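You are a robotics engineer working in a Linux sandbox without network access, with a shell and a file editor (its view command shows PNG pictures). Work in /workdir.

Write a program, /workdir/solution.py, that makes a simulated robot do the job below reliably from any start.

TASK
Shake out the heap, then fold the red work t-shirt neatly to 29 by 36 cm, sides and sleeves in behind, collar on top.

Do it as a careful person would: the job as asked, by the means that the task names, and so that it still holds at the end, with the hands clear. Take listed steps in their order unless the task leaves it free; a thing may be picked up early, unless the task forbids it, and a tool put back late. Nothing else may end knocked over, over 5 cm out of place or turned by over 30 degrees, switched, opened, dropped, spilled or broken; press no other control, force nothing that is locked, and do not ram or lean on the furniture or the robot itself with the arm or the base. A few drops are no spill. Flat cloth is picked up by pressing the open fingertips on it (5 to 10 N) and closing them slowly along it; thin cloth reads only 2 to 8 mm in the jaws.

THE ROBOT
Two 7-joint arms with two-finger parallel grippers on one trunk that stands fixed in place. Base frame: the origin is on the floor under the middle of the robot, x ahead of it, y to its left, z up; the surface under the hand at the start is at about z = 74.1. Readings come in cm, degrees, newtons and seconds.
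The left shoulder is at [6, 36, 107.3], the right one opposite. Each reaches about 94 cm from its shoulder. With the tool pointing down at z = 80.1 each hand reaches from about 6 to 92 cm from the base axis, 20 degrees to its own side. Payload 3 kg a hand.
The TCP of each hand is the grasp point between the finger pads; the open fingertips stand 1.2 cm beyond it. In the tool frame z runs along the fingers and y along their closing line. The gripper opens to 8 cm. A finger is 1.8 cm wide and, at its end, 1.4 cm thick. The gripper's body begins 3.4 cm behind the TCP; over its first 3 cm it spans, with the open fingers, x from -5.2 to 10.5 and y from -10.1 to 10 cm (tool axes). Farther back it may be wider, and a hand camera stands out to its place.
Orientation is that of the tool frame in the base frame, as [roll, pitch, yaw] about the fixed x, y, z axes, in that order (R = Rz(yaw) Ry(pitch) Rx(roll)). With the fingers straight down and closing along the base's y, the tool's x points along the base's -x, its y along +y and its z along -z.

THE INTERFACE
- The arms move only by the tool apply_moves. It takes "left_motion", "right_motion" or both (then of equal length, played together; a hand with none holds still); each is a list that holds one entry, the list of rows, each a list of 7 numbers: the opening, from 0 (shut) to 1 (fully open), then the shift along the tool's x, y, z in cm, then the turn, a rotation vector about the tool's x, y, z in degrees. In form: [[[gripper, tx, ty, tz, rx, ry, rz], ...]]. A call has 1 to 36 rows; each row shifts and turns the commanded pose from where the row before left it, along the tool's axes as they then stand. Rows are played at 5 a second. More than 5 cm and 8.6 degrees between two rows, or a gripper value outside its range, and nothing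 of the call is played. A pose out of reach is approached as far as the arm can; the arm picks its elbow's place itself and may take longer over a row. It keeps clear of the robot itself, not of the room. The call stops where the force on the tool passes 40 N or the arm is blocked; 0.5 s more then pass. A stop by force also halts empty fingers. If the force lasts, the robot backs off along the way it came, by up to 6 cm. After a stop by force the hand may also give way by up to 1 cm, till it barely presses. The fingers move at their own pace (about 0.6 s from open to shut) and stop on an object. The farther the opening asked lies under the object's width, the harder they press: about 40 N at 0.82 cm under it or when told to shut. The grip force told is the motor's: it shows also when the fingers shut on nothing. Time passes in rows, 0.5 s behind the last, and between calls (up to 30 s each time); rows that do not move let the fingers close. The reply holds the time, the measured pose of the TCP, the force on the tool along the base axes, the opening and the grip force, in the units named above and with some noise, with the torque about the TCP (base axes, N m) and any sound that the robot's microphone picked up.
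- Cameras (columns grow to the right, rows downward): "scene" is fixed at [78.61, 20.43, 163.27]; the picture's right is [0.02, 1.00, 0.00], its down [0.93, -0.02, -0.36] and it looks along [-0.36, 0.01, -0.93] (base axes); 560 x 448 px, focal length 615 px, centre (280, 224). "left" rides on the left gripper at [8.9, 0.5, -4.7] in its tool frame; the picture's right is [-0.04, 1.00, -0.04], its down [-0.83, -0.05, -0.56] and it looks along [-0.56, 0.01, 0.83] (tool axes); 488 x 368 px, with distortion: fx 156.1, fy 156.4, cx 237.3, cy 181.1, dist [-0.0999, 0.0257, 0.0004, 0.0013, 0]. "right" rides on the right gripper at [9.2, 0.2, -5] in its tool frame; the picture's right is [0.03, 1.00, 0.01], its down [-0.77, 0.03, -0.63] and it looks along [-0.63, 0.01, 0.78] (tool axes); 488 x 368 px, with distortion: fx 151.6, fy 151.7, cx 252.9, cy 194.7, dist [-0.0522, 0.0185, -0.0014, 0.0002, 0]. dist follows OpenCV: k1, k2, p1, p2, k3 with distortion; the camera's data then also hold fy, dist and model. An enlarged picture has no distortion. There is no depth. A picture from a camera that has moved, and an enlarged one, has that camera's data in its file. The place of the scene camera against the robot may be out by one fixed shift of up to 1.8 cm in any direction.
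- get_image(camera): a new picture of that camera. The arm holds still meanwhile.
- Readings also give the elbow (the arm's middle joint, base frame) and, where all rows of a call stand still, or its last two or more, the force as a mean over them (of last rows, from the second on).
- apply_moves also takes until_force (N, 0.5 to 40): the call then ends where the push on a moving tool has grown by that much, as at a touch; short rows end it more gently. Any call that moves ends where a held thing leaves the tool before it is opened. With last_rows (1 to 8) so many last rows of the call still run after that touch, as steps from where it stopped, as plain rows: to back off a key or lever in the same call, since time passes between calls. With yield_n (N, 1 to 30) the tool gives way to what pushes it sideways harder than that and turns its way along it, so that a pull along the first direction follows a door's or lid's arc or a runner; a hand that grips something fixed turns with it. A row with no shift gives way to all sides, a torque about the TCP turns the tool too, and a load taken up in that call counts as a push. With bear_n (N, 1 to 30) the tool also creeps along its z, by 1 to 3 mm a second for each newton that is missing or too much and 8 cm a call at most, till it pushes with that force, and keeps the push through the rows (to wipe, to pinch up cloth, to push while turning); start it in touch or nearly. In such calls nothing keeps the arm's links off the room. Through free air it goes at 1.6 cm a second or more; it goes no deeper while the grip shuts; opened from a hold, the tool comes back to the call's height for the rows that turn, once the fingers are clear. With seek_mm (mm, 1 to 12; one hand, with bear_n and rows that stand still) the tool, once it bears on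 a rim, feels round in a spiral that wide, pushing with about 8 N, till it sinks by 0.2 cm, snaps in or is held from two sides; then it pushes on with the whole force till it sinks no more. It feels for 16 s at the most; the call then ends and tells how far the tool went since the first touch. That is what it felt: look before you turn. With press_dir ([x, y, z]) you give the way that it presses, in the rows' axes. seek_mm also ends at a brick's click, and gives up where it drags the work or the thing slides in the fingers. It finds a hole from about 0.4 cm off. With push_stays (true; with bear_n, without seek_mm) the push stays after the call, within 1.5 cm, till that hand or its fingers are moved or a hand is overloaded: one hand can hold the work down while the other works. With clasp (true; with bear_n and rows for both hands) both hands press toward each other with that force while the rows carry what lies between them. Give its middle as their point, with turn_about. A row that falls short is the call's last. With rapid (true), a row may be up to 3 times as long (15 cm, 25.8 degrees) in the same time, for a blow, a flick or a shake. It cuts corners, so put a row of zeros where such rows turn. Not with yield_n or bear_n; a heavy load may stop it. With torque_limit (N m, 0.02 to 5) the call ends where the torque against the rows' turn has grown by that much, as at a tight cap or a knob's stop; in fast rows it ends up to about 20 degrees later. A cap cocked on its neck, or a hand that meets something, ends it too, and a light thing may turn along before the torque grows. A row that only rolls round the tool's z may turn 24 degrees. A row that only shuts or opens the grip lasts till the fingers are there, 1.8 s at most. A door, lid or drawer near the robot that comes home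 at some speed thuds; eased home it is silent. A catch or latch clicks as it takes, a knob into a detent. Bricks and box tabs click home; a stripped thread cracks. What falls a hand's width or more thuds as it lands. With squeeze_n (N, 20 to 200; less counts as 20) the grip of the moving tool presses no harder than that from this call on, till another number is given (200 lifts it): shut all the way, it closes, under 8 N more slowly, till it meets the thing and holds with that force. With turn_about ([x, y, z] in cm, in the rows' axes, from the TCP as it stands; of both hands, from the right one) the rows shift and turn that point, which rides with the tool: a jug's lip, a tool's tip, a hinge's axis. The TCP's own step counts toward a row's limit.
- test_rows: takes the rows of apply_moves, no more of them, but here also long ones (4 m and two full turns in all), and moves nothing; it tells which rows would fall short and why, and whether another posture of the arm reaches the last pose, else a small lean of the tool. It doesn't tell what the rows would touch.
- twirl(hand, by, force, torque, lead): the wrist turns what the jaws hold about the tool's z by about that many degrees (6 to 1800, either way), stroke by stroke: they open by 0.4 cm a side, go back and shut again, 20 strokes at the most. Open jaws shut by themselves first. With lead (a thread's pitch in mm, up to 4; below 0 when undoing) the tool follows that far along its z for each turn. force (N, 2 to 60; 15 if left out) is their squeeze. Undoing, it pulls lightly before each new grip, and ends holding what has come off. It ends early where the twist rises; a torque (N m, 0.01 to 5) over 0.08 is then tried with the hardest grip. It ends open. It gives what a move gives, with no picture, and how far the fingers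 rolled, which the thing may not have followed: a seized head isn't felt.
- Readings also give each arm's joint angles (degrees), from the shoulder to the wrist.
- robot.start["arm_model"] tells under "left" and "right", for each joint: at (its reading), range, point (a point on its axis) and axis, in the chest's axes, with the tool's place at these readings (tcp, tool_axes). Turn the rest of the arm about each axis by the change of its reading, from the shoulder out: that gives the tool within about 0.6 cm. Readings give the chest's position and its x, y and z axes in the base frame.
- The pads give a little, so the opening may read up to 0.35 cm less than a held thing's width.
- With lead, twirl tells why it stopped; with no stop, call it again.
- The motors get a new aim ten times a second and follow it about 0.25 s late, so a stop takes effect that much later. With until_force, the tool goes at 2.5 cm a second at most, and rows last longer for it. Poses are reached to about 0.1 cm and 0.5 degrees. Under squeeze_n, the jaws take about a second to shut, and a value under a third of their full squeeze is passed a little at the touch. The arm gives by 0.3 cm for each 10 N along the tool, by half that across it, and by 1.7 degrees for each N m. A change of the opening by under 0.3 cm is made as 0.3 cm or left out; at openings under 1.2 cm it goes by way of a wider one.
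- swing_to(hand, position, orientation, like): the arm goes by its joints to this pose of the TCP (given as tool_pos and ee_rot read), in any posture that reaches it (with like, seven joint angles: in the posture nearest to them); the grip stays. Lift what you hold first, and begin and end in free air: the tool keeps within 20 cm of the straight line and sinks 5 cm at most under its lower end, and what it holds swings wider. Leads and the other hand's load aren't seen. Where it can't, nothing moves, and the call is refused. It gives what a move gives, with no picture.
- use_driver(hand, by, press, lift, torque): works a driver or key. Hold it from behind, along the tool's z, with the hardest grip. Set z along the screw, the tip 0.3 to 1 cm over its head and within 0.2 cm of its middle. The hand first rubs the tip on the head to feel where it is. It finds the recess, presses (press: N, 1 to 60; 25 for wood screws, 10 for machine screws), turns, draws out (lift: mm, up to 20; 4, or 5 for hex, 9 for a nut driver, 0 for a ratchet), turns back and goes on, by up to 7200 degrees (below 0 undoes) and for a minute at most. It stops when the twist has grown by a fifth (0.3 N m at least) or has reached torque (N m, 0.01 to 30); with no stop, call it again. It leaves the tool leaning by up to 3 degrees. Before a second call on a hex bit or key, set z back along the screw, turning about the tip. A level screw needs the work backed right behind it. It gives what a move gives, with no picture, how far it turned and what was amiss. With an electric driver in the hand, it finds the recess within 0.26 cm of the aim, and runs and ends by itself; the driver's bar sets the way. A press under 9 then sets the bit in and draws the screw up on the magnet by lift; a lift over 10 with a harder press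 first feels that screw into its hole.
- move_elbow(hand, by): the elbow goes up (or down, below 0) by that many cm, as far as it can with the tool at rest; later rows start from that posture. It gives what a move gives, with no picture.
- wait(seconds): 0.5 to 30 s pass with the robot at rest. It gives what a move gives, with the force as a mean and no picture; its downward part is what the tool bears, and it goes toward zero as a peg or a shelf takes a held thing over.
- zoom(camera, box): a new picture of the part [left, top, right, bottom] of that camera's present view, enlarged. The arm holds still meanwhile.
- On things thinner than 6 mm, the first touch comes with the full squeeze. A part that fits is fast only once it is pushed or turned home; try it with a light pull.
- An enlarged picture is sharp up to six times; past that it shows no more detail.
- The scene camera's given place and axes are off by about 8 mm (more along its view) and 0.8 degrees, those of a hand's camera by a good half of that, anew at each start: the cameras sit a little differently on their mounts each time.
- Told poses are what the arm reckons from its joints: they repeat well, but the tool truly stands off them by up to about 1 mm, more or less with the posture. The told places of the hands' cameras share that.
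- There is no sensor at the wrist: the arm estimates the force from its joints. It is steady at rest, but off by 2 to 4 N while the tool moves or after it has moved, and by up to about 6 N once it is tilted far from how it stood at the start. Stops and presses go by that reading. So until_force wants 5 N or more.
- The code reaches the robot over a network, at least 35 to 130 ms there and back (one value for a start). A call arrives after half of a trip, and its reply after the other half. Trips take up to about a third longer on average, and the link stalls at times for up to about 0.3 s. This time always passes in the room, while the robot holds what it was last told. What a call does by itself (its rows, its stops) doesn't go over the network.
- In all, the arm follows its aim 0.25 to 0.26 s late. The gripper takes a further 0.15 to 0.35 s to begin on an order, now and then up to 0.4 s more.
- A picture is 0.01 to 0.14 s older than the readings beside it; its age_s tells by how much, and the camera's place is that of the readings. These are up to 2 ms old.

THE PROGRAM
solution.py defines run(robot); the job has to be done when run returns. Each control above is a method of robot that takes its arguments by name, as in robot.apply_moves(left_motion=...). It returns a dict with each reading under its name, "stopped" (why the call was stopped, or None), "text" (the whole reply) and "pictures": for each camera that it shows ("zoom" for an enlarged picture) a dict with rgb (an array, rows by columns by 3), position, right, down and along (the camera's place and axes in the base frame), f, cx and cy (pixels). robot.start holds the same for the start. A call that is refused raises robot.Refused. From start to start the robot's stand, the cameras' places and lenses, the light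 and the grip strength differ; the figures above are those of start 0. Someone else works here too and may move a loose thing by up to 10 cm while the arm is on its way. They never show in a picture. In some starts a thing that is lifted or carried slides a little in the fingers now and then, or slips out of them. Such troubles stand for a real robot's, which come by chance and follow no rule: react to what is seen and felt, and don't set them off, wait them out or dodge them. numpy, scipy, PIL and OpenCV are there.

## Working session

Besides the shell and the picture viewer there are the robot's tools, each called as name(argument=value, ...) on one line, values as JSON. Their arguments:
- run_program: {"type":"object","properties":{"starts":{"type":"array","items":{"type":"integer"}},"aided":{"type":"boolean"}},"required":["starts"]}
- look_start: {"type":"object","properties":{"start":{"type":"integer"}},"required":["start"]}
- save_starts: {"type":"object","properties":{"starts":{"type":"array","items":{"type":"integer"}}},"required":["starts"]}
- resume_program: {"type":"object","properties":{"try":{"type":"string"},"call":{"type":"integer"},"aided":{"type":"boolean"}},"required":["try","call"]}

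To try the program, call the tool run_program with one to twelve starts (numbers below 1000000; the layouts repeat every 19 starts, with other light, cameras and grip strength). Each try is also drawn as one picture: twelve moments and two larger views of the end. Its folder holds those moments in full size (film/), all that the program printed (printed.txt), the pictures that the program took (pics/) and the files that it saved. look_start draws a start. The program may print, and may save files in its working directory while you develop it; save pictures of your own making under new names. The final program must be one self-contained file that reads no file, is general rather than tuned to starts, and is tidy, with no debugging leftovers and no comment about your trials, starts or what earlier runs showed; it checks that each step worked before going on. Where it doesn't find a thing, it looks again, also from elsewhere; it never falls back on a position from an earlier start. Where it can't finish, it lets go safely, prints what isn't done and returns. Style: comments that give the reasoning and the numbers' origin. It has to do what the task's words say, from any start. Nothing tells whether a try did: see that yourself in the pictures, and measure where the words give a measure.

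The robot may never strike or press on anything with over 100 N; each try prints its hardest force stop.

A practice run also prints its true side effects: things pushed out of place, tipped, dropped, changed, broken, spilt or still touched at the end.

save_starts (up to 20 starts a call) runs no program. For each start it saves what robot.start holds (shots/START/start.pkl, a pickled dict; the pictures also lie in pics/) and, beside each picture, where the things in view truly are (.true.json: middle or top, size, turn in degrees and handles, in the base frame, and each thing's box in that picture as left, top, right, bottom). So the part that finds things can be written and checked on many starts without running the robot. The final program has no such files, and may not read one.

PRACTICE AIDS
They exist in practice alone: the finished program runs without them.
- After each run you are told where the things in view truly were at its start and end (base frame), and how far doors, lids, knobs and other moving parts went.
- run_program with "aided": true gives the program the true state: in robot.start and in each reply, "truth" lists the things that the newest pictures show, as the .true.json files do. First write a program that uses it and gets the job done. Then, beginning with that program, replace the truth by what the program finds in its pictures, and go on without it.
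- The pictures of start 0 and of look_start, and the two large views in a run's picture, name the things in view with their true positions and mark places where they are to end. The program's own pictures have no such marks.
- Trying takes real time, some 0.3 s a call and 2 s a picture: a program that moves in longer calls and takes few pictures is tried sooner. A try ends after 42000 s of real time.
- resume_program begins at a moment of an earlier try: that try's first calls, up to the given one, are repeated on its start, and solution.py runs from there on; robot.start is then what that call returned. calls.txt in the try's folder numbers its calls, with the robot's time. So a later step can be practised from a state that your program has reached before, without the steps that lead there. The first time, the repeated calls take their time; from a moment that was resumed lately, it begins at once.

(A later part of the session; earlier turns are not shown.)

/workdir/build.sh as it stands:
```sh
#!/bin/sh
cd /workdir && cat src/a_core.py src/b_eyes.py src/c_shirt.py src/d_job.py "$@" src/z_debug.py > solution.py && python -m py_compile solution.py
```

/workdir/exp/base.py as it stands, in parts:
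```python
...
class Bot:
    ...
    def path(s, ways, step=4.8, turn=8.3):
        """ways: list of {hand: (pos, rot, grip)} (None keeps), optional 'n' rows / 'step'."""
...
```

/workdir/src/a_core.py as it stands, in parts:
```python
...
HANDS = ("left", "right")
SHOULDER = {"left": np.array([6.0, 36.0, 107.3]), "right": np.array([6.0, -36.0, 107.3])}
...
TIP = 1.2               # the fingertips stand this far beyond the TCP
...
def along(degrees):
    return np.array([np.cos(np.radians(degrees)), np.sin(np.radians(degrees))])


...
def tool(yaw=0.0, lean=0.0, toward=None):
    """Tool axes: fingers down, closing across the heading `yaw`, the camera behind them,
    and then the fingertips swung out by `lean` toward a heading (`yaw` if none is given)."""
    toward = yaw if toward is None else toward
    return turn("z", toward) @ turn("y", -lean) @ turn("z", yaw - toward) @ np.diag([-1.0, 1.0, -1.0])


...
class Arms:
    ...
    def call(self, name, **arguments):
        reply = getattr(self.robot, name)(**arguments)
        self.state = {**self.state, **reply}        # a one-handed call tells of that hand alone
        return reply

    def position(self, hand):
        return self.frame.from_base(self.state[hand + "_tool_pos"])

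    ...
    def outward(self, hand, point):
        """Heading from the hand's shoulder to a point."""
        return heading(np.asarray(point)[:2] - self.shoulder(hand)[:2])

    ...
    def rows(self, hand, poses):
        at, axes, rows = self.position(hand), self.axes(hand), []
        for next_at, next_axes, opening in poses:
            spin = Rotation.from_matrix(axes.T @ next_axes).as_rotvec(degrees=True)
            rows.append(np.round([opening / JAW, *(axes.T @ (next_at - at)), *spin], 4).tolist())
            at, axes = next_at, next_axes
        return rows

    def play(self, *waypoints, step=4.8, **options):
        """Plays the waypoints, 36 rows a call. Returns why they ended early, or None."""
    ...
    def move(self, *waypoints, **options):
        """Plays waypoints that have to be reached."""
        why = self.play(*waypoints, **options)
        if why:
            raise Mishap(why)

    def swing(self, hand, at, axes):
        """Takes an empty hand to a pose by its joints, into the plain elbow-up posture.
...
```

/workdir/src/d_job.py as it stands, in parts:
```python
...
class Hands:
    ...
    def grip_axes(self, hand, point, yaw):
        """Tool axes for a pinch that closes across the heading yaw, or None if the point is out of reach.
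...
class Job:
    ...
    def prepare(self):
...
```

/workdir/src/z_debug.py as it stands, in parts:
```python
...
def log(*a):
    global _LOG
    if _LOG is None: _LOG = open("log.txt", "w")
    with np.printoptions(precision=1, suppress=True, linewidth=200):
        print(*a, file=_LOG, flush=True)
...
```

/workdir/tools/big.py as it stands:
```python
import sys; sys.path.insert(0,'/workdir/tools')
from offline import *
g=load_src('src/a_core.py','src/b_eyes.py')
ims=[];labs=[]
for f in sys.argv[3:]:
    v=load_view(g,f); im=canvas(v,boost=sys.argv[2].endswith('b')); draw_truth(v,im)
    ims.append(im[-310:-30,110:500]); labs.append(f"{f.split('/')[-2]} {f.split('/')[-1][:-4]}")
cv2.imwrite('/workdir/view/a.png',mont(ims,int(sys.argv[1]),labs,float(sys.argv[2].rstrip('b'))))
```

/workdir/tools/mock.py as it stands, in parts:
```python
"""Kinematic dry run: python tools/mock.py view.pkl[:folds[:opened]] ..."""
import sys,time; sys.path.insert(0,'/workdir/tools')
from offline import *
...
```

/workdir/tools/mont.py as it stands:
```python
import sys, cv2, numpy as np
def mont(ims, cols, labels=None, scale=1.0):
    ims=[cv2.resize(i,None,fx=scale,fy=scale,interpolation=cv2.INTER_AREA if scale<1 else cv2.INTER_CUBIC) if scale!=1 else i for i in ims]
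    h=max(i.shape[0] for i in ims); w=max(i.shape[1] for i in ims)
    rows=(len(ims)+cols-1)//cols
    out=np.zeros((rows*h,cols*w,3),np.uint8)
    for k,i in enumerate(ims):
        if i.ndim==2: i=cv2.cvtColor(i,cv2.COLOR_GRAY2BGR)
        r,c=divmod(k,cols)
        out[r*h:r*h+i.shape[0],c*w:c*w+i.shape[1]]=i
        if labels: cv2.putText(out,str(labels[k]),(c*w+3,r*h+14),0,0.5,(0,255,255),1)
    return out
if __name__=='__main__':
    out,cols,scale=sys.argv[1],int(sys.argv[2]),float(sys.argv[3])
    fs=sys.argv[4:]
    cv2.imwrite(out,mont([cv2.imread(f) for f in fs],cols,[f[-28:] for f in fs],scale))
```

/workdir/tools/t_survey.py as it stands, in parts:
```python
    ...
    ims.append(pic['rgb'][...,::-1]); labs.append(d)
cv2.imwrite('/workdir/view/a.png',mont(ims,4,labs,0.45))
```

run_program(starts=[0,1,2,3,4,5,7,8,10,11,13,16], aided=true)

```text
start 0: the program ran to its end; ended at 200 s after 72 calls; force stops 0; side effects: none; picture: runs/005_start0/film.png
truly, at the start (base frame, cm): red work t-shirt middle [66.4, 26.1, 77.9], its own corners (two of the hem, then the upper outer ends) [[67.4, 33.2, 74.3], [67.1, 23.2, 74.3], [48.3, 28.9, 74.2], [73.8, 30.1, 74.2]], the middle of its top edge [60.5, 19.2, 74.3], 14% lying open
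truly, at the end (base frame, cm): red work t-shirt middle [53.9, 31.1, 74.9], its own corners (two of the hem, then the upper outer ends) [[69.9, 20.6, 75.0], [34.8, -4.4, 74.5], [81.3, 14.8, 74.6], [42.2, 67.2, 75.9]], the middle of its top edge [68.4, 50.3, 74.3], 58% lying open
real 2725

start 1: the program ran to its end; ended at 203 s after 72 calls; force stops 0; side effects: none; picture: runs/005_start1/film.png
truly, at the start (base frame, cm): red work t-shirt middle [62.9, 23.5, 78.0], its own corners (two of the hem, then the upper outer ends) [[63.1, 14.1, 74.0], [61.1, 24.7, 73.8], [74.9, 14.7, 74.8], [56.6, 17.0, 73.7]], the middle of its top edge [66.7, 34.2, 74.1], 12% lying open
truly, at the end (base frame, cm): red work t-shirt middle [50.6, 28.9, 74.3], its own corners (two of the hem, then the upper outer ends) [[33.8, -10.7, 73.8], [67.3, 20.8, 74.7], [43.0, 65.1, 74.5], [79.9, 15.8, 73.8]], the middle of its top edge [63.7, 50.4, 73.8], 57% lying open
real 2889

start 2: the program ran to its end; ended at 244 s after 86 calls; force stops 0; side effects: none; picture: runs/005_start2/film.png
truly, at the start (base frame, cm): red work t-shirt middle [69.9, 20.8, 78.2], its own corners (two of the hem, then the upper outer ends) [[70.5, 30.1, 74.2], [71.6, 19.5, 74.0], [58.7, 30.5, 75.0], [76.8, 26.7, 73.9]], the middle of its top edge [65.2, 10.4, 74.3], 12% lying open
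truly, at the end (base frame, cm): red work t-shirt middle [52.6, 22.9, 74.7], its own corners (two of the hem, then the upper outer ends) [[35.8, -10.3, 75.0], [52.0, -12.0, 74.1], [81.7, 31.5, 74.4], [60.7, 35.8, 73.9]], the middle of its top edge [51.0, 52.0, 74.0], 51% lying open
real 3115

start 3: the program ran to its end; ended at 236 s after 79 calls; force stops 0; side effects: none; picture: runs/005_start3/film.png
truly, at the start (base frame, cm): red work t-shirt middle [65.1, 18.0, 78.3], its own corners (two of the hem, then the upper outer ends) [[64.5, 8.6, 74.2], [63.4, 19.3, 74.0], [76.3, 8.2, 75.1], [58.2, 12.1, 74.0]], the middle of its top edge [69.8, 28.4, 74.3], 12% lying open
truly, at the end (base frame, cm): red work t-shirt middle [44.9, 17.3, 69.4], its own corners (two of the hem, then the upper outer ends) [[27.3, -14.1, 57.3], [60.3, -18.8, 74.1], [64.5, 33.3, 74.0], [33.9, 33.5, 44.8]], the middle of its top edge [45.0, 40.1, 75.7], 56% lying open
real 2834

start 4: the program ran to its end; ended at 205 s after 72 calls; force stops 0; side effects: none; picture: runs/005_start4/film.png
truly, at the start (base frame, cm): red work t-shirt middle [61.9, 14.3, 78.0], its own corners (two of the hem, then the upper outer ends) [[63.7, 6.4, 74.2], [65.6, 17.3, 74.2], [70.2, 7.1, 74.2], [56.6, 10.0, 74.1]], the middle of its top edge [70.7, 26.9, 74.4], 14% lying open
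truly, at the end (base frame, cm): red work t-shirt middle [46.9, 15.0, 74.9], its own corners (two of the hem, then the upper outer ends) [[47.4, 50.9, 74.9], [60.9, 45.8, 74.2], [63.8, -8.4, 74.5], [58.0, -1.9, 74.6]], the middle of its top edge [29.5, -12.1, 74.2], 49% lying open
real 2845

start 5: the program ran to its end; ended at 241 s after 87 calls; force stops 1, the hardest at 40 N; side effects: none; picture: runs/005_start5/film.png
truly, at the start (base frame, cm): red work t-shirt middle [60.0, 32.1, 78.6], its own corners (two of the hem, then the upper outer ends) [[61.0, 40.0, 74.9], [64.6, 34.5, 75.0], [49.0, 41.7, 76.0], [68.0, 42.7, 74.9]], the middle of its top edge [60.0, 23.5, 75.2], 14% lying open
truly, at the end (base frame, cm): red work t-shirt middle [45.4, 33.4, 75.7], its own corners (two of the hem, then the upper outer ends) [[63.6, 19.0, 75.0], [38.5, -4.1, 75.0], [74.9, 33.3, 74.9], [43.4, 56.3, 75.4]], the middle of its top edge [48.7, 60.4, 75.0], 54% lying open
real 2888

start 7: the program ran to its end; ended at 199 s after 72 calls; force stops 0; side effects: none; picture: runs/005_start7/film.png
truly, at the start (base frame, cm): red work t-shirt middle [59.1, 30.7, 78.5], its own corners (two of the hem, then the upper outer ends) [[60.4, 21.4, 74.4], [57.2, 31.7, 74.3], [72.1, 23.4, 75.3], [53.6, 23.5, 74.2]], the middle of its top edge [61.6, 41.8, 74.5], 12% lying open
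truly, at the end (base frame, cm): red work t-shirt middle [48.0, 34.5, 75.0], its own corners (two of the hem, then the upper outer ends) [[65.1, 27.5, 75.3], [35.9, -4.4, 74.5], [77.3, 22.2, 75.5], [33.2, 65.2, 76.3]], the middle of its top edge [57.6, 47.3, 74.3], 54% lying open
real 2951

start 8: the program ran to its end; ended at 246 s after 87 calls; force stops 1, the hardest at 72 N; side effects: none; picture: runs/005_start8/film.png
truly, at the start (base frame, cm): red work t-shirt middle [64.4, 26.8, 78.3], its own corners (two of the hem, then the upper outer ends) [[64.0, 36.2, 74.2], [66.2, 25.7, 74.0], [52.2, 35.3, 75.0], [70.6, 33.4, 74.0]], the middle of its top edge [60.8, 16.0, 74.3], 12% lying open
truly, at the end (base frame, cm): red work t-shirt middle [46.3, 30.9, 74.9], its own corners (two of the hem, then the upper outer ends) [[49.2, 6.9, 75.1], [32.3, -8.5, 74.3], [76.4, 24.8, 74.7], [47.6, 62.2, 75.5]], the middle of its top edge [55.3, 56.7, 74.0], 52% lying open
real 3130

start 10: the program ran to its end; ended at 209 s after 72 calls; force stops 0; side effects: none; picture: runs/005_start10/film.png
truly, at the start (base frame, cm): red work t-shirt middle [52.4, 36.6, 77.5], its own corners (two of the hem, then the upper outer ends) [[46.0, 41.0, 74.0], [51.5, 30.6, 74.8], [41.0, 39.4, 74.9], [61.8, 49.8, 73.7]], the middle of its top edge [57.1, 29.7, 73.9], 15% lying open
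truly, at the end (base frame, cm): red work t-shirt middle [41.5, 41.7, 74.2], its own corners (two of the hem, then the upper outer ends) [[31.2, 2.6, 74.2], [54.3, 35.5, 74.0], [18.8, 75.1, 75.4], [74.4, 35.1, 73.9]], the middle of its top edge [52.0, 65.6, 73.8], 63% lying open
real 2954

start 11: the program ran to its end; ended at 254 s after 86 calls; force stops 0; side effects: none; picture: runs/005_start11/film.png
truly, at the start (base frame, cm): red work t-shirt middle [66.0, 22.7, 78.3], its own corners (two of the hem, then the upper outer ends) [[66.3, 32.0, 74.3], [67.7, 21.4, 74.1], [54.5, 32.0, 75.1], [72.7, 28.8, 74.0]], the middle of its top edge [61.7, 12.1, 74.4], 12% lying open
truly, at the end (base frame, cm): red work t-shirt middle [44.6, 24.6, 75.3], its own corners (two of the hem, then the upper outer ends) [[55.9, -0.1, 74.1], [52.5, -2.6, 74.7], [58.5, 29.8, 75.2], [55.0, 34.2, 76.4]], the middle of its top edge [39.5, 49.7, 74.3], 44% lying open
real 3328

start 13: the program ran to its end; ended at 253 s after 83 calls; force stops 0; side effects: none; picture: runs/005_start13/film.png
truly, at the start (base frame, cm): red work t-shirt middle [56.9, 38.6, 77.0], its own corners (two of the hem, then the upper outer ends) [[58.2, 25.9, 73.8], [53.5, 35.9, 73.6], [66.9, 38.7, 73.7], [50.2, 27.9, 73.5]], the middle of its top edge [51.9, 51.2, 73.5], 15% lying open; black lamp holder middle [53.6, 87.5, 76.4], turned -82.0 degrees
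truly, at the end (base frame, cm): red work t-shirt middle [45.8, 38.1, 74.0], its own corners (two of the hem, then the upper outer ends) [[35.5, -3.6, 74.1], [63.0, 32.3, 75.3], [24.9, 72.8, 74.2], [76.4, 28.0, 74.6]], the middle of its top edge [57.6, 60.7, 73.7], 61% lying open
real 3444

start 16: the program ran to its end; ended at 250 s after 86 calls; force stops 0; side effects: none; picture: runs/005_start16/film.png
truly, at the start (base frame, cm): red work t-shirt middle [58.3, 38.4, 78.5], its own corners (two of the hem, then the upper outer ends) [[56.0, 47.5, 74.4], [60.3, 37.7, 74.3], [44.6, 44.3, 75.3], [63.0, 46.2, 74.2]], the middle of its top edge [57.0, 27.1, 74.5], 12% lying open
truly, at the end (base frame, cm): red work t-shirt middle [36.7, 29.0, 75.2], its own corners (two of the hem, then the upper outer ends) [[23.6, 70.7, 74.8], [59.2, 52.9, 74.3], [47.5, -2.3, 75.2], [30.7, 21.4, 74.2]], the middle of its top edge [36.9, 2.2, 76.0], 46% lying open
real 3297
```

```bash
cd /workdir && cat > tools/story.py <<'EOF'
"""One row per try: all full looks. usage: story.py scale dirs..."""
import sys,glob,cv2,numpy as np,re
sys.path.insert(0,'/workdir/tools')
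from mont import mont
sc=float(sys.argv[1]); rows=[]
for d in sys.argv[2:]:
    fs=[f for f in sorted(glob.glob(d+'/v*.jpg'))]
    ims=[(f,cv2.imread(f)) for f in fs]; ims=[(f,i) for f,i in ims if i.shape[1]>500][1:]
    rows.append([(d.split('start')[-1]+' '+f.split('/')[-1][:-4],i[-330:-10,110:540]) for f,i in ims])
    print(d.split('/')[-1], ' | '.join(re.sub(r'\s+',' ',l.strip())[:70] if not l.startswith(('  FIT','  HANG')) else ('m'+re.search(r'misfit (\S+)',l).group(1) if 'FIT' in l else 'L'+l.split()[-1]) for l in open(d+'/log.txt') if l.startswith(('ACT','MISHAP','REFUSED','Traceback','  FIT','  HANG'))).replace('ACT ',''))
n=max(map(len,rows)); blank=('',np.zeros((320,430,3),np.uint8))
flat=[x for r in rows for x in r+[blank]*(n-len(r))]
cv2.imwrite('/workdir/view/a.png',mont([x[1] for x in flat],n,[x[0] for x in flat],sc))
EOF
python tools/story.py 0.62 runs/005_start{0,1,2,3,4,5}; cp view/a.png view/b.png; python tools/story.py 0.62 runs/005_start{7,8,10,11,13,16}
```

```text
005_start0 m2.42 | rope | L65.2 | stretch | m1.03 | rope | L74.2 | stretch | m0.69 | rope | L78.5 | stretch
005_start1 m2.27 | rope | L75.5 | stretch | m1.64 | rope | L75.2 | stretch | m0.98 | rope | L77.5 | stretch
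005_start2 m2.38 | rope | L69.0 | stretch | m0.68 | rope | L73.0 | stretch | m0.54 | side open 49.0 | m1.24 | rope | L73.5 | stretch
005_start3 m2.26 | rope | L77.5 | stretch | m0.7 | rope | L78.2 | stretch | m0.43 | side open 47.0 | m0.52 | side open 49.3
005_start4 m2.42 | rope | L68.5 | stretch | m1.8 | rope | L68.0 | stretch | m1.58 | rope | L70.5 | stretch
005_start5 m2.55 | rope | L73.0 | stretch | m0.41 | side open 49.2 | m0.97 | rope | L79.8 | stretch | m0.54 | rope | L73.0 | stretch
005_start7 m2.28 | rope | L71.2 | stretch | m0.98 | rope | L72.2 | stretch | m0.49 | rope | L72.5 | stretch
005_start8 m2.37 | rope | L71.0 | stretch | m0.37 | side open 48.8 | m1.04 | rope | L81.0 | stretch | m0.44 | rope | L75.2 | stretch
005_start10 m2.25 | rope | L69.5 | stretch | m0.55 | rope | L76.0 | stretch | m1.81 | rope | L77.5 | stretch
005_start11 m2.45 | rope | L66.8 | stretch | m0.52 | side open 47.3 | m1.58 | rope | L74.5 | stretch | m0.81 | rope | L69.5 | stretch
005_start13 m2.29 | rope | L44.2 | m2.42 | rope | L76.8 | stretch | m0.74 | rope | L80.0 | stretch | m0.48 | rope | L77.8 | stretch
005_start16 m2.38 | rope | L66.5 | stretch | m0.36 | side open 47.6 | m1.06 | rope | L75.8 | stretch | m0.96 | rope | L73.0 | stretch
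```

View /workdir/view/b.png

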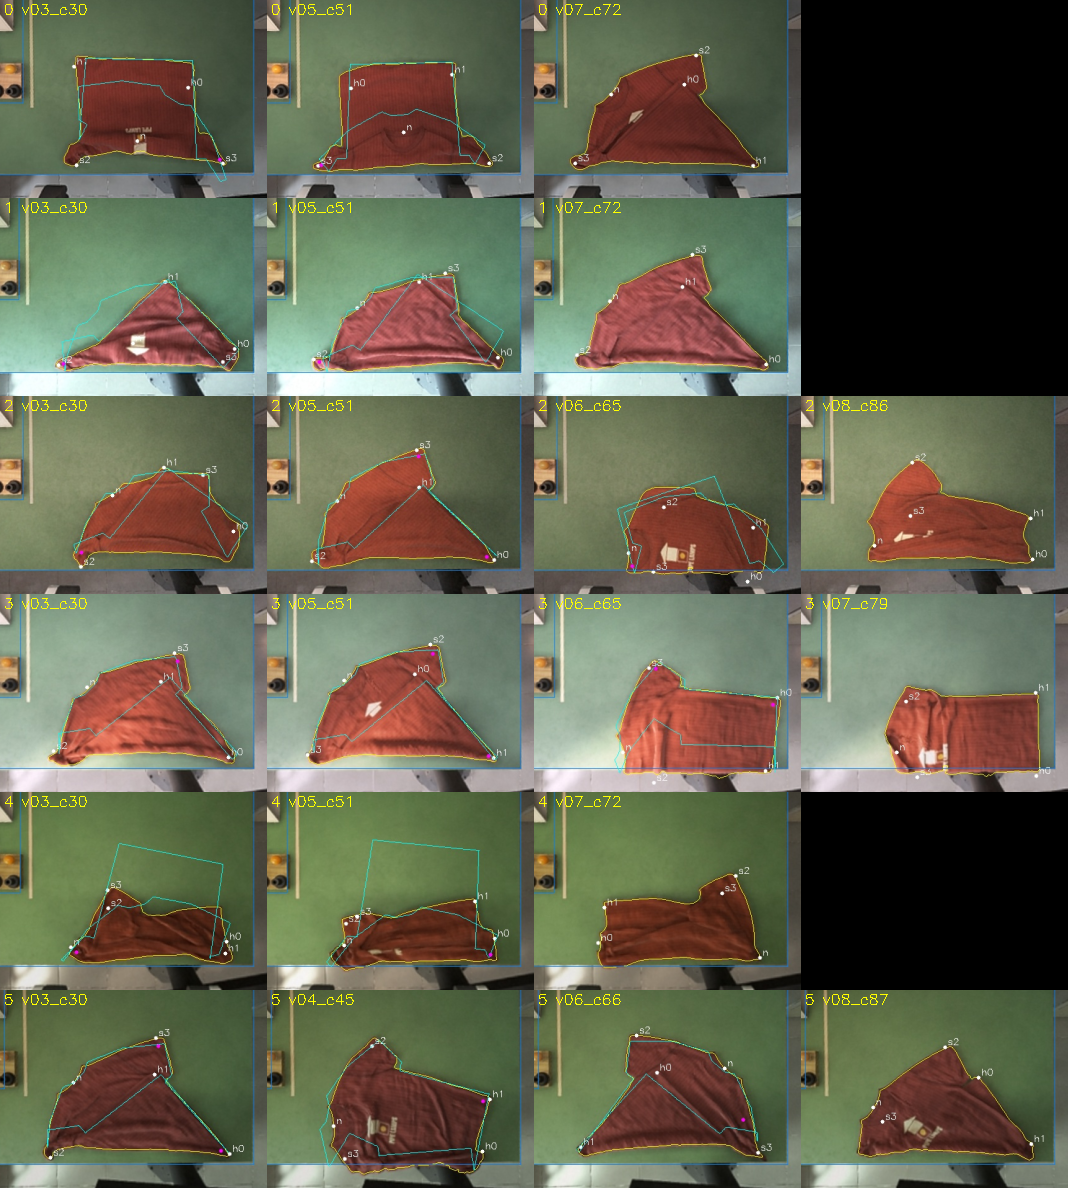

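View /workdir/view/a.png

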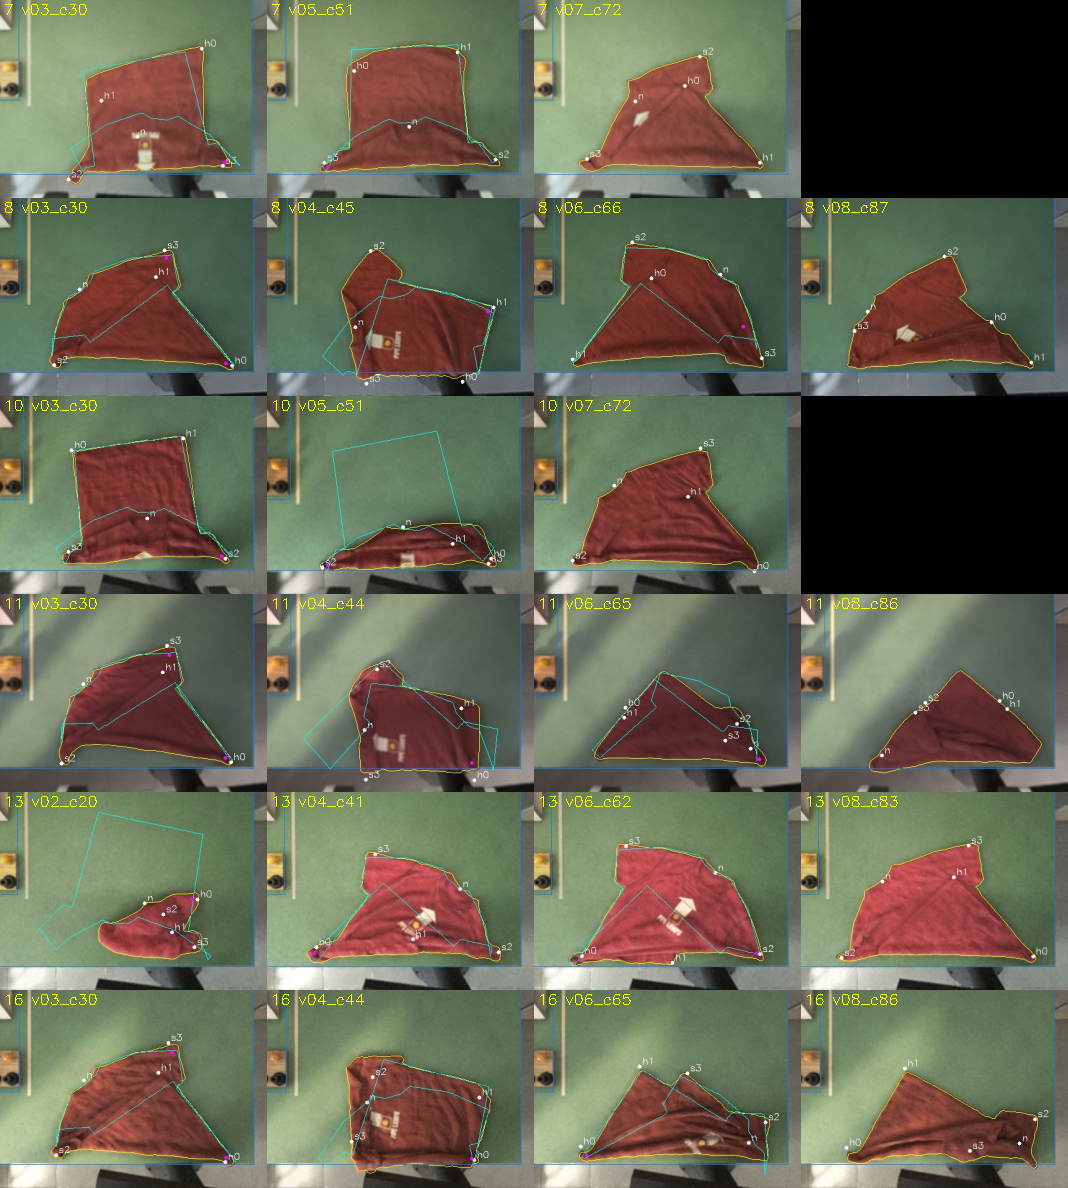

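```bash
cd /workdir
grep -B3 -A4 "STOP.*force" runs/005_start8/log.txt | tail -9 | cut -c1-250; grep -B1 -A3 "STOP.*force" runs/005_start5/log.txt | tail -5 | cut -c1-250;  for s in 3 5; do grep -A200 "ACT side" runs/005_start$s/log.txt | grep -A18 "hang_out" | grep -v "^--" | head -17 | sed -e "s/'top.*//" -e 's/ q \[.*//' | cut -c1-200; done
```

```text
--
      l [46.0, 35.1, 2.0] F [0.1, -0.7, -1.3] gap 4.98 q [16, 55, 0, 80, 0, 44, -18]
      r [3.7, 11.0, 1.9] F [-1.2, -0.4, -0.7] gap 4.95 q [5, 26, 30, 149, -60, 14, 41]
      T {'c': [[2.7, 8.6, 0.6], [38.3, 39.3, 1.7], [3.0, 80.3, 0.7], [49.4, 36.0, 0.5]], 'neck': [33.5, 70.1, 0.2], 'open': 0.59, 'top': 4.1}
[35] apply_moves step/lay_by_side/pinch/play [5, 5] {'bear_n': 6} t=101.2 real=1164 STOP stopped in row 5 (right hand): the force on the tool passed its limit at 72 N (the readings are from after the stop); the commanded pose is now the measured one
      l [46.2, 35.1, 1.5] F [0.7, 0.4, 0.9] gap 0.33 q [16, 56, 0, 79, 0, 44, -18]
      r [3.7, 11.0, 1.3] F [-1.5, -1.5, 3.8] gap 0.49 q [6, 27, 28, 148, -61, 14, 43]
      T {'c': [[2.5, 8.6, 0.6], [38.0, 39.0, 2.4], [3.2, 80.4, 0.8], [48.6, 34.5, 0.1]], 'neck': [34.0, 69.7, 0.2], 'open': 0.58, 'top': 4.1}
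[36] apply_moves step/lay_by_side/pinch/play [4, 4] {} t=103.4 real=1222 
      T {'c': [[4.2, 9.6, 0.4], [36.2, 39.8, 2.0], [2.6, 82.0, 1.4], [50.8, 39.5, 0.1]], 'neck': [32.9, 72.7, 0.1], 'open': 0.6, 'top': 4.1}
[35] apply_moves step/lay_by_side/pinch/play [5, 5] {'bear_n': 6} t=95.2 real=1089 STOP stopped in row 4 (right hand): the force on the tool passed its limit at 40 N (the readings are from after the stop); the commanded pose is now the measured one
      l [47.7, 38.3, 1.5] F [1.3, 0.1, 0.0] gap 1.45 q [6, 52, 0, 86, 0, 41, -25]
      r [5.4, 13.1, 1.2] F [0.7, 1.8, 0.5] gap 2.31 q [43, 25, 4, 142, -9, 12, -3]
      T {'c': [[3.7, 9.9, 0.7], [36.3, 39.8, 2.0], [2.7, 82.1, 1.4], [49.9, 38.0, 0.0]], 'neck': [33.1, 72.5, 0.1], 'open': 0.59, 'top': 4.1}
[57] apply_moves step/lay_by_side/hang_out/play [20, 20] {'rapid': True} t=167.0 real=2158 
      l [15.9, 56.0, 78.0] F [0.7, 0.8, -1.8] gap 0.41
      r [15.7, 10.5, 66.2] F [0.9, -1.8, -1.2] gap 0.38
      T {'c': [[18.3, 6.2, 28.7], [15.1, 9.0, 64.9], [18.9, 57.2, 77.6], [10.5, 53.4, 7.9]], 'neck': [20.5, 58.1, 40.5], 'open': 0.12, 
  FLING 29 62
[58] apply_moves step/lay_by_side/hang_out/play [6, 6] {'rapid': True} t=170.1 real=2204 
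      l [48.7, 56.1, 48.4] F [1.5, 1.4, -2.2] gap 0.41
      r [48.6, 10.4, 36.6] F [-0.3, 0.0, -0.1] gap 0.38
      T {'c': [[47.4, 7.1, 0.3], [47.2, 9.0, 36.1], [51.3, 57.5, 47.2], [54.4, 53.7, 0.1]], 'neck': [50.0, 61.0, 11.1], 'open': 0.17, 
[59] apply_moves step/lay_by_side/play [8, 8] {'rapid': True} t=173.1 real=2251 
      l [-2.6, 55.8, 29.3] F [0.4, -0.2, -0.4] gap 0.41
      r [4.4, 10.7, 19.7] F [-0.3, -2.0, 1.3] gap 0.38
      T {'c': [[29.4, 4.7, 0.2], [3.8, 8.7, 19.5], [-1.2, 57.3, 26.7], [40.6, 55.7, 0.1]], 'neck': [6.7, 66.5, 0.2], 'open': 0.61, 
[60] apply_moves step/lay_by_side/play [3, 3] {'rapid': True} t=176.2 real=2310 
      l [-2.7, 56.0, 8.9] F [0.1, -0.1, -1.2] gap 0.41
      r [-1.6, 10.5, 1.8] F [-0.1, -1.8, 0.1] gap 0.38
      T {'c': [[28.5, 4.1, 0.2], [-2.0, 8.5, 1.6], [-1.4, 57.4, 6.4], [40.6, 55.7, 0.1]], 'neck': [6.7, 66.5, 0.2], 'open': 0.67, 
[37] apply_moves step/lay_by_side/hang_out/play [21, 21] {'rapid': True} t=102.2 real=1259 
      l [20.4, 65.9, 78.2] F [-2.4, -1.7, -0.4] gap 0.4
      r [18.2, 18.6, 65.9] F [0.6, 2.8, -0.6] gap 0.63
      T {'c': [[16.2, 16.7, 63.5], [18.1, 16.0, 32.4], [19.7, 60.1, 8.3], [22.7, 67.5, 78.3]], 'neck': [16.8, 73.4, 41.1], 'open': 0.11, 
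  FLING 29 62
[38] apply_moves step/lay_by_side/hang_out/play [6, 6] {'rapid': True} t=104.3 real=1297 
      l [53.4, 64.4, 48.6] F [-1.7, -1.4, 0.7] gap 0.4
      r [51.0, 16.8, 36.1] F [-0.5, 0.5, 1.8] gap 0.63
      T {'c': [[48.6, 15.7, 33.6], [44.1, 16.6, 3.2], [59.2, 55.6, 0.0], [55.7, 65.8, 47.8]], 'neck': [47.3, 68.0, 12.2], 'open': 0.21, 
[39] apply_moves step/lay_by_side/play [8, 8] {'rapid': True} t=107.3 real=1361 
      l [2.5, 67.3, 29.3] F [1.7, -1.3, -1.5] gap 0.4
      r [7.4, 19.2, 19.1] F [0.3, 1.2, -1.0] gap 0.61
      T {'c': [[5.0, 16.3, 18.8], [27.4, 12.9, 0.9], [47.7, 59.9, 0.0], [3.8, 69.0, 27.3]], 'neck': [15.2, 75.3, 0.4], 'open': 0.59, 
[40] apply_moves step/lay_by_side/play [3, 3] {'rapid': True} t=110.2 real=1428 
      l [2.4, 67.2, 8.9] F [1.3, -1.3, -0.7] gap 0.4
      r [1.6, 19.4, 1.8] F [0.5, 0.3, 1.4] gap 0.53
      T {'c': [[-0.6, 16.5, 1.4], [27.2, 12.8, 0.8], [47.7, 59.9, 0.0], [3.6, 68.9, 7.0]], 'neck': [15.3, 75.4, 0.2], 'open': 0.68, 
```

```bash
cd /workdir && python tools/mont.py view/a.png 8 0.55 $(ls runs/005_start{0,7,10,1,4,5,8,13}/v*.jpg | python -c "
import sys,cv2
print(' '.join(f.strip() for f in sys.stdin if cv2.imread(f.strip()).shape[1]<500))") && sed -i 's/110:500/130:540/' tools/big.py && cp view/a.png view/b.png && python tools/big.py 2 1.5b runs/005_start3/v0{6,7}*.pkl runs/005_start5/v04*.pkl runs/005_start10/v03*.pkl
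```

```text
(no output)
```

View /workdir/view/b.png

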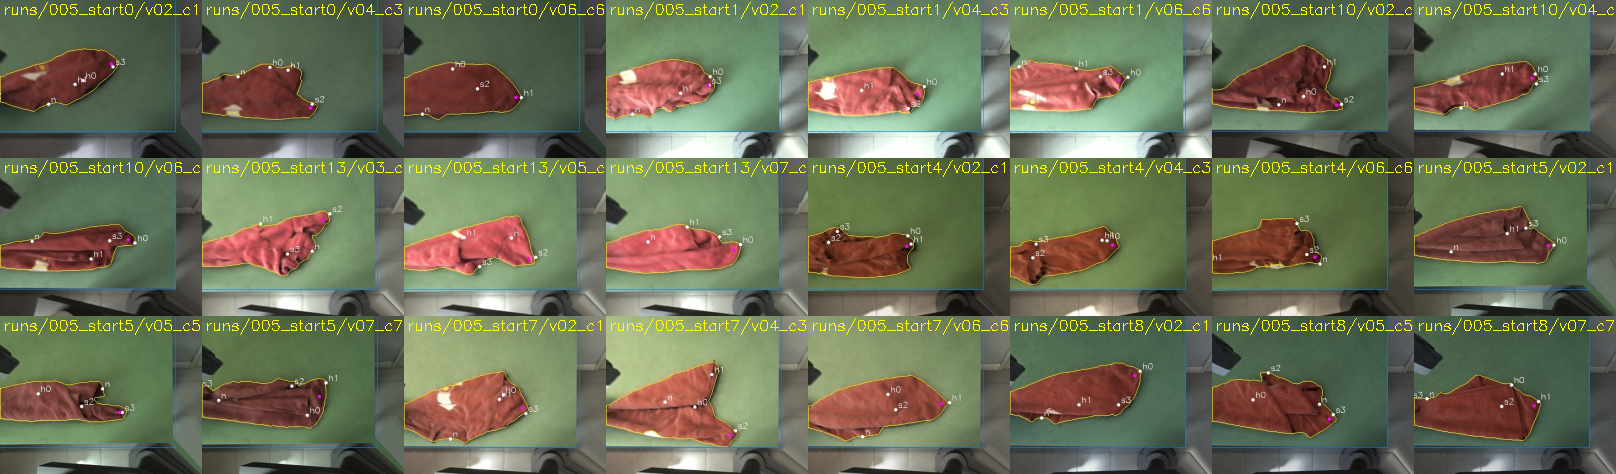

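View /workdir/view/a.png

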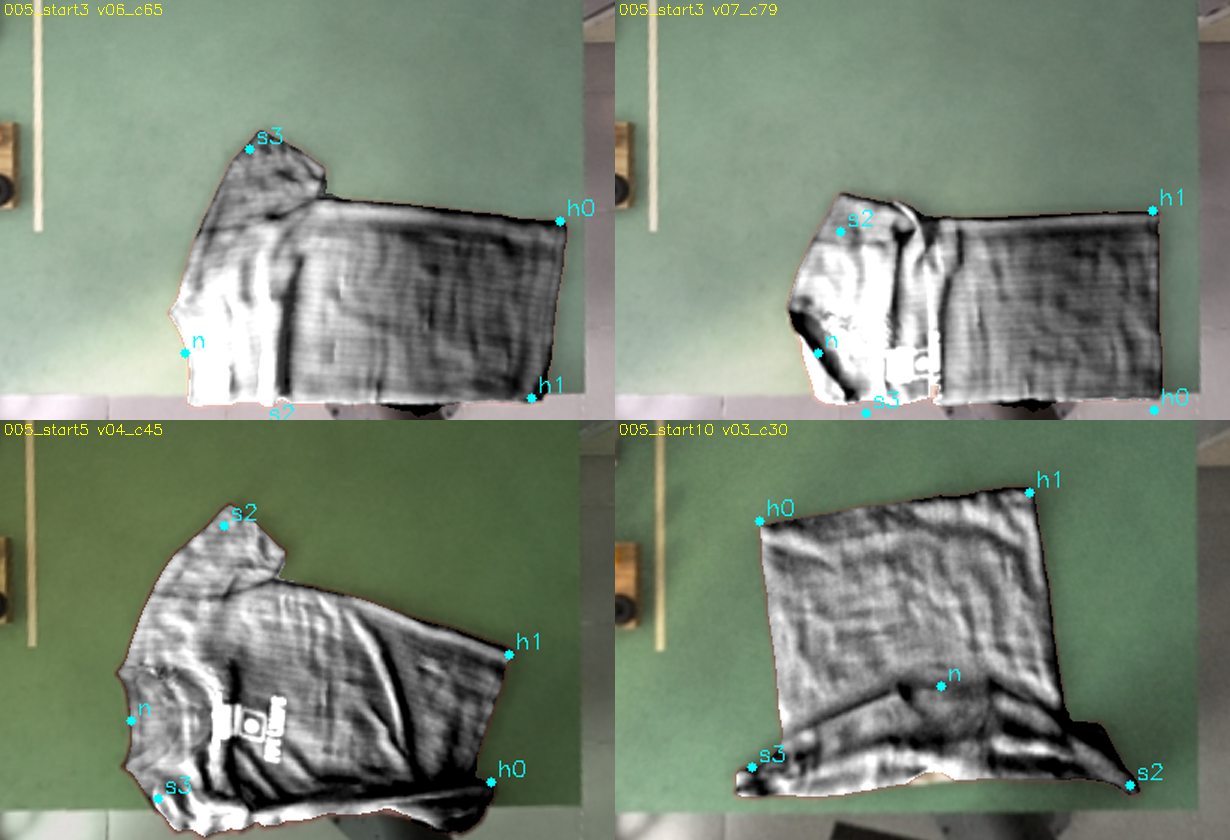

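```bash
cd /workdir && cat > tools/pinches.py <<'EOF'
import sys,re,glob,collections
rows=[]
for d in sys.argv[1:]:
    L=open(d+'/log.txt').read().split('\n'); t0=0
    for i,l in enumerate(L):
        m=re.search(r' t=([\d.]+)',l)
        if 'bear_n' in l and 'pinch' in l:
            st=re.search(r'STOP stopped in row (\d+) \((\w+) hand\): (.{0,60})',l)
            for k in L[i+1:i+4]:
                h=re.match(r'\s+([lr]) \[(.*?)\] F \[(.*?)\] gap (\S+) q (.*)',k)
                if k.startswith('['): break
                if h: rows.append((d[5:],l.split()[0],h[1],float(h[2].split(',')[2]),h[3],float(h[4]),h[5],round(float(m[1])-t0,1),(st[1],st[3][-22:]) if st and st[2][0]==h[1] else None))
        if m: t0=float(m[1])
print(len(rows),'z hist',sorted(collections.Counter(r[3] for r in rows).items()))
print('gap hist',sorted(collections.Counter(round(r[5],1) for r in rows).items()))
print('dur hist',sorted(collections.Counter(round(r[7]) for r in rows).items()))
for r in rows:
    if r[-1]: print(r)
EOF
python tools/pinches.py runs/004_* runs/005_*; grep -A3 "^\[35\]" runs/005_start8/calls.txt | head; sed -n 34,37p runs/005_start8/calls.txt | cut -c1-300; grep -h TEXT runs/005_*/log.txt | sed 's/[0-9.]\+/N/g' | sort | uniq -c | sort -rn | head -8 | cut -c1-330
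```

```text
145 z hist [(1.2, 18), (1.3, 9), (1.4, 39), (1.5, 38), (1.6, 16), (1.7, 15), (1.8, 5), (1.9, 2), (2.0, 1), (2.2, 1), (2.5, 1)]
gap hist [(0.0, 1), (0.2, 4), (0.3, 13), (0.4, 28), (0.5, 25), (0.6, 17), (0.7, 26), (0.8, 15), (0.9, 8), (1.0, 1), (1.2, 1), (1.4, 2), (1.7, 1), (2.0, 1), (2.3, 1), (2.9, 1)]
dur hist [(2, 6), (3, 25), (4, 27), (5, 2), (6, 2), (7, 21), (8, 44), (9, 12), (10, 1), (12, 1), (13, 4)]
('004_start1', '[33]', 'l', 1.2, '1.6, -3.4, 0.3', 2.0, '[7, 30, 26, 142, -51, 16, -41]', 2.0, ('6', ' at 41 N (the readings'))
('004_start14', '[13]', 'l', 1.2, '0.7, 1.6, -1.1', 0.0, '[-27, 31, 27, 140, -51, 18, 40]', 2.7, ('7', ' at 41 N (the readings'))
('004_start16', '[33]', 'l', 1.2, '0.5, -0.6, 0.4', 2.94, '[6, 25, 25, 151, -61, 12, -8]', 2.0, ('5', ' at 40 N (the readings'))
('004_start17', '[44]', 'l', 1.2, '-8.5, -2.0, 9.8', 1.66, '[-39, 34, 1, 123, -2, 22, 50]', 3.6, ('6', ' at 40 N (the readings'))
('004_start6', '[13]', 'l', 1.7, '-0.9, 0.6, 5.3', 1.4, '[-17, 31, 23, 136, -43, 18, 26]', 3.4, ('6', 'anded pose is now the '))
('005_start5', '[35]', 'r', 1.2, '0.7, 1.8, 0.5', 2.31, '[43, 25, 4, 142, -9, 12, -3]', 2.1, ('4', ' at 40 N (the readings'))
('005_start8', '[35]', 'r', 1.3, '-1.5, -1.5, 3.8', 0.49, '[6, 27, 28, 148, -61, 14, 43]', 7.3, ('5', ' at 72 N (the readings'))
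34 93.9 s apply_moves
35 101.2 s apply_moves
36 103.4 s apply_moves
37 108.5 s apply_moves
```

```bash
cd /workdir && cat > exp/e4.py <<'EOF'


def run(robot):
    job = Job(robot); a = job.arms
    job.prepare()
    def say(tag, h="left", t=[0]):
        s = a.state; print(tag, np.round(a.position(h), 2).tolist(), "Fz", s[h + "_ft_force"][2], "gap", s[h + "_finger_gap"], "dt", round(s["t"] - t[0], 1)); t[0] = s["t"]
    p = [12, 80]
    a.move({"left": dict(at=[*p, 1.9], opening=5)}); say("above")
    a.play({"left": {}, "rows": 2}, bear_n=6); say("bear")
    a.call("wait", seconds=0.5); say("wait")
    a.play({"left": {}, "rows": 2}); say("still")
    a.play({"left": dict(at=a.position("left") - [0, 0, 0.1])}); say("down.1")
    a.move({"left": dict(at=[*p, 1.9])}); say("up")
    a.move({"left": dict(at=[*p, 1.9])}); say("up again")
    a.play(*({"left": dict(at=[*p, 1.9 - 0.01 * k], opening=o)} for k, o in enumerate(np.linspace(5, 0, 9)[1:], 1))); say("close .01")
    a.move({"left": dict(at=[*p, 1.9], opening=5)}); say("open")
    a.play(*({"left": dict(at=[p[0] + 0.06 * (k % 2), p[1], 1.9], opening=o)} for k, o in enumerate(np.linspace(5, 0, 9)[1:], 1))); say("close .06")
    a.move({"left": dict(at=[*p, 25], opening=5)})
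    out = []
    for h, q in (("left", [8, 12]), ("left", [50, 78]), ("right", [5, 10]), ("right", [42, 10]), ("right", [4, 48])):
        ax = job.hands.grip_axes(h, q, a.outward(h, q))
        if ax is None: out.append(None); continue
        a.swing(h, [*(q - 4 * along(a.outward(h, q))), 22], ax); a.move({h: dict(at=[*q, 1.9], opening=5)})
        a.play({h: {}, "rows": 3}, bear_n=6); out.append(round(float(a.position(h)[2]), 2))
        a.move({h: dict(at=[*q, 22])})
    print("heights", out)
    def pose(v, z, lr, ll, yl):
        r, l = [4.5, v, z], [28.5, v, z]
        return {"right": dict(at=r, axes=tool(a.outward("right", r), lr, 90)), "left": dict(at=l, axes=tool(yl, ll, 90))}
    for yl in (-60,):
        P = pose(8, 18, 0, 0, yl)
        for h in HANDS: a.swing(h, P[h]["at"], P[h]["axes"])
        for v, lr, ll in ((0, 0, -10), (-10, 0, -20), (-16, 0, -35), (20, 0, 0), (35, 0, -20), (45, 0, -20), (50, 10, -20), (55, 20, -20), (60, 30, -20)):
            why = a.play(pose(v, 16, lr, ll, yl))
            print(v, why, np.round(a.position("right")[1], 1), np.round(a.position("left")[1], 1), [l[:150] for l in a.state["text"].split("\n") if "reach" in l or "itself" in l])
EOF
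./build.sh exp/e4.py
```

```text
(no output)
```

run_program(starts=[10,9,1], aided=true)

```text
start 10: the program ran to its end; ended at 64 s after 35 calls; force stops 0; side effects: none; picture: runs/006_start10/film.png
truly, at the start (base frame, cm): red work t-shirt middle [52.4, 36.6, 77.5], its own corners (two of the hem, then the upper outer ends) [[46.0, 41.0, 74.0], [51.5, 30.6, 74.8], [41.0, 39.4, 74.9], [61.8, 49.8, 73.7]], the middle of its top edge [57.1, 29.7, 73.9], 15% lying open
truly, at the end (base frame, cm): red work t-shirt middle [52.4, 36.6, 77.5], its own corners (two of the hem, then the upper outer ends) [[46.0, 41.0, 74.0], [51.5, 30.6, 74.8], [41.0, 39.4, 74.9], [61.8, 49.8, 73.7]], the middle of its top edge [57.1, 29.7, 73.9], 15% lying open; amber bulb middle [54.8, 92.9, 76.9], turned -77.0 degrees; black lamp holder middle [46.5, 91.0, 76.6], turned -77.0 degrees; amber bulb middle [53.2, 99.9, 76.9], turned -77.0 degrees; four-hole block middle [49.6, 95.4, 74.6], turned -77.0 degrees; black dimmer knob middle [60.3, 104.5, 74.6], turned -77.0 degrees; black lamp holder middle [44.9, 98.0, 76.6], turned -77.0 degrees
above [12.05, 79.99, 1.98] Fz -0.5 gap 5.0 dt 21.1
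bear [12.01, 80.0, 1.47] Fz -0.3 gap 5.0 dt 1.0
wait [12.03, 80.0, 1.48] Fz -0.3 gap 5.0 dt 1.1
still [12.03, 80.0, 1.48] Fz -0.3 gap 5.0 dt 0.9
down.1 [12.04, 80.0, 1.37] Fz -1.5 gap 5.0 dt 0.8
up [12.05, 80.02, 1.89] Fz -2.2 gap 5.0 dt 0.7
up again [11.96, 80.04, 1.99] Fz -2.6 gap 5.0 dt 0.8
close .01 [12.05, 79.88, 1.8] Fz 0.5 gap 0.0 dt 2.5
open [11.93, 80.05, 1.91] Fz 0.5 gap 5.02 dt 1.2
close .06 [12.05, 80.01, 1.91] Fz 0.3 gap 0.0 dt 2.2
 "solution.py", line 893, in _dcall
    rep = _call(self, name, **kw)
  File "solution.py", line 156, in call
    reply = getattr(self.robot, name)(**arguments)
           ~~~~~~~~~~~~^^
Refused: it found no way there; nothing moved

real 39

start 9: the program ran to its end; ended at 74 s after 38 calls; force stops 0; side effects: none; picture: runs/006_start9/film.png
truly, at the start (base frame, cm): red work t-shirt middle [67.9, 16.6, 79.2], its own corners (two of the hem, then the upper outer ends) [[68.8, 25.9, 75.1], [69.5, 15.2, 74.9], [57.0, 26.8, 76.0], [75.0, 22.3, 74.9]], the middle of its top edge [62.8, 6.4, 75.2], 12% lying open
truly, at the end (base frame, cm): red work t-shirt middle [67.9, 16.6, 79.2], its own corners (two of the hem, then the upper outer ends) [[68.8, 25.9, 75.1], [69.5, 15.2, 74.9], [57.0, 26.8, 76.0], [75.0, 22.3, 74.9]], the middle of its top edge [62.8, 6.4, 75.2], 12% lying open; amber bulb middle [85.7, 64.7, 78.1], turned -101.0 degrees; black lamp holder middle [77.3, 66.3, 77.8], turned -101.0 degrees; amber bulb middle [87.0, 71.8, 78.1], turned -101.0 degrees; four-hole block middle [81.9, 69.1, 75.8], turned -101.0 degrees; black dimmer knob middle [95.4, 73.2, 75.7], turned -101.0 degrees; black lamp holder middle [78.7, 73.4, 77.8], turned -101.0 degrees
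above [11.93, 80.0, 1.92] Fz 1.0 gap 4.99 dt 21.4
bear [11.94, 80.0, 1.45] Fz 1.0 gap 4.99 dt 1.0
wait [11.93, 79.99, 1.45] Fz 0.8 gap 4.99 dt 1.1
still [11.93, 79.99, 1.44] Fz 0.9 gap 4.99 dt 1.0
down.1 [11.93, 80.02, 1.37] Fz 0.8 gap 4.99 dt 0.9
up [11.96, 79.88, 1.84] Fz -0.6 gap 4.99 dt 0.8
up again [12.02, 80.06, 1.95] Fz -0.5 gap 4.99 dt 0.8
close .01 [12.05, 80.04, 1.82] Fz -0.6 gap 0.0 dt 2.9
open [11.98, 79.98, 1.9] Fz -1.3 gap 4.96 dt 1.3
close .06 [12.03, 79.98, 1.88] Fz -0.9 gap 0.0 dt 2.8
Traceback (most recent call last):
  File "solution.py", line 942, in run
    _run(robot)
    ~~~~^^^^^^^
  File "solution.py", line 866, in run
    a.move({h: dict(at=[*q, 22])})
    ~~~~~~^^^^^^^^^^^^^^^^^^^^^^^^
  File "solution.py", line 235, in move
    raise Mishap(why)
<run_path>.Mishap: a hand fell short of its aim

real 44

start 1: the program ran to its end; ended at 71 s after 38 calls; force stops 0; side effects: none; picture: runs/006_start1/film.png
truly, at the start (base frame, cm): red work t-shirt middle [62.9, 23.5, 78.0], its own corners (two of the hem, then the upper outer ends) [[63.1, 14.1, 74.0], [61.1, 24.7, 73.8], [74.9, 14.7, 74.8], [56.6, 17.0, 73.7]], the middle of its top edge [66.7, 34.2, 74.1], 12% lying open
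truly, at the end (base frame, cm): red work t-shirt middle [62.9, 23.5, 78.0], its own corners (two of the hem, then the upper outer ends) [[63.1, 14.1, 74.0], [61.1, 24.7, 73.8], [74.9, 14.7, 74.8], [56.6, 17.0, 73.7]], the middle of its top edge [66.7, 34.2, 74.1], 12% lying open; amber bulb middle [79.4, 74.8, 76.9], turned -94.0 degrees; black lamp holder middle [70.9, 75.4, 76.6], turned -94.0 degrees; amber bulb middle [79.8, 82.0, 76.9], turned -94.0 degrees; four-hole block middle [75.1, 78.7, 74.6], turned -94.0 degrees; black dimmer knob middle [88.0, 84.4, 74.6], turned -94.0 degrees; black lamp holder middle [71.3, 82.5, 76.6], turned -94.0 degrees
above [11.94, 79.95, 1.96] Fz -1.8 gap 5.0 dt 21.5
bear [11.94, 79.97, 1.26] Fz -0.3 gap 5.0 dt 1.0
wait [11.95, 79.97, 1.29] Fz -0.4 gap 5.0 dt 1.1
still [11.95, 79.97, 1.28] Fz -0.3 gap 5.0 dt 0.9
down.1 [11.95, 79.97, 1.23] Fz -0.8 gap 5.0 dt 0.8
up [12.02, 79.96, 1.84] Fz -1.8 gap 5.0 dt 0.7
up again [12.02, 79.97, 1.86] Fz -1.5 gap 5.0 dt 0.8
close .01 [11.97, 80.04, 1.86] Fz -1.4 gap 0.0 dt 2.6
open [12.01, 80.01, 1.87] Fz -1.6 gap 5.03 dt 1.3
close .06 [12.02, 80.0, 1.88] Fz 0.4 gap 0.0 dt 2.8
Traceback (most recent call last):
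  File "solution.py", line 942, in run
    _run(robot)
    ~~~~^^^^^^^
  File "solution.py", line 866, in run
    a.move({h: dict(at=[*q, 22])})
    ~~~~~~^^^^^^^^^^^^^^^^^^^^^^^^
  File "solution.py", line 235, in move
    raise Mishap(why)
<run_path>.Mishap: a hand fell short of its aim

real 42
```

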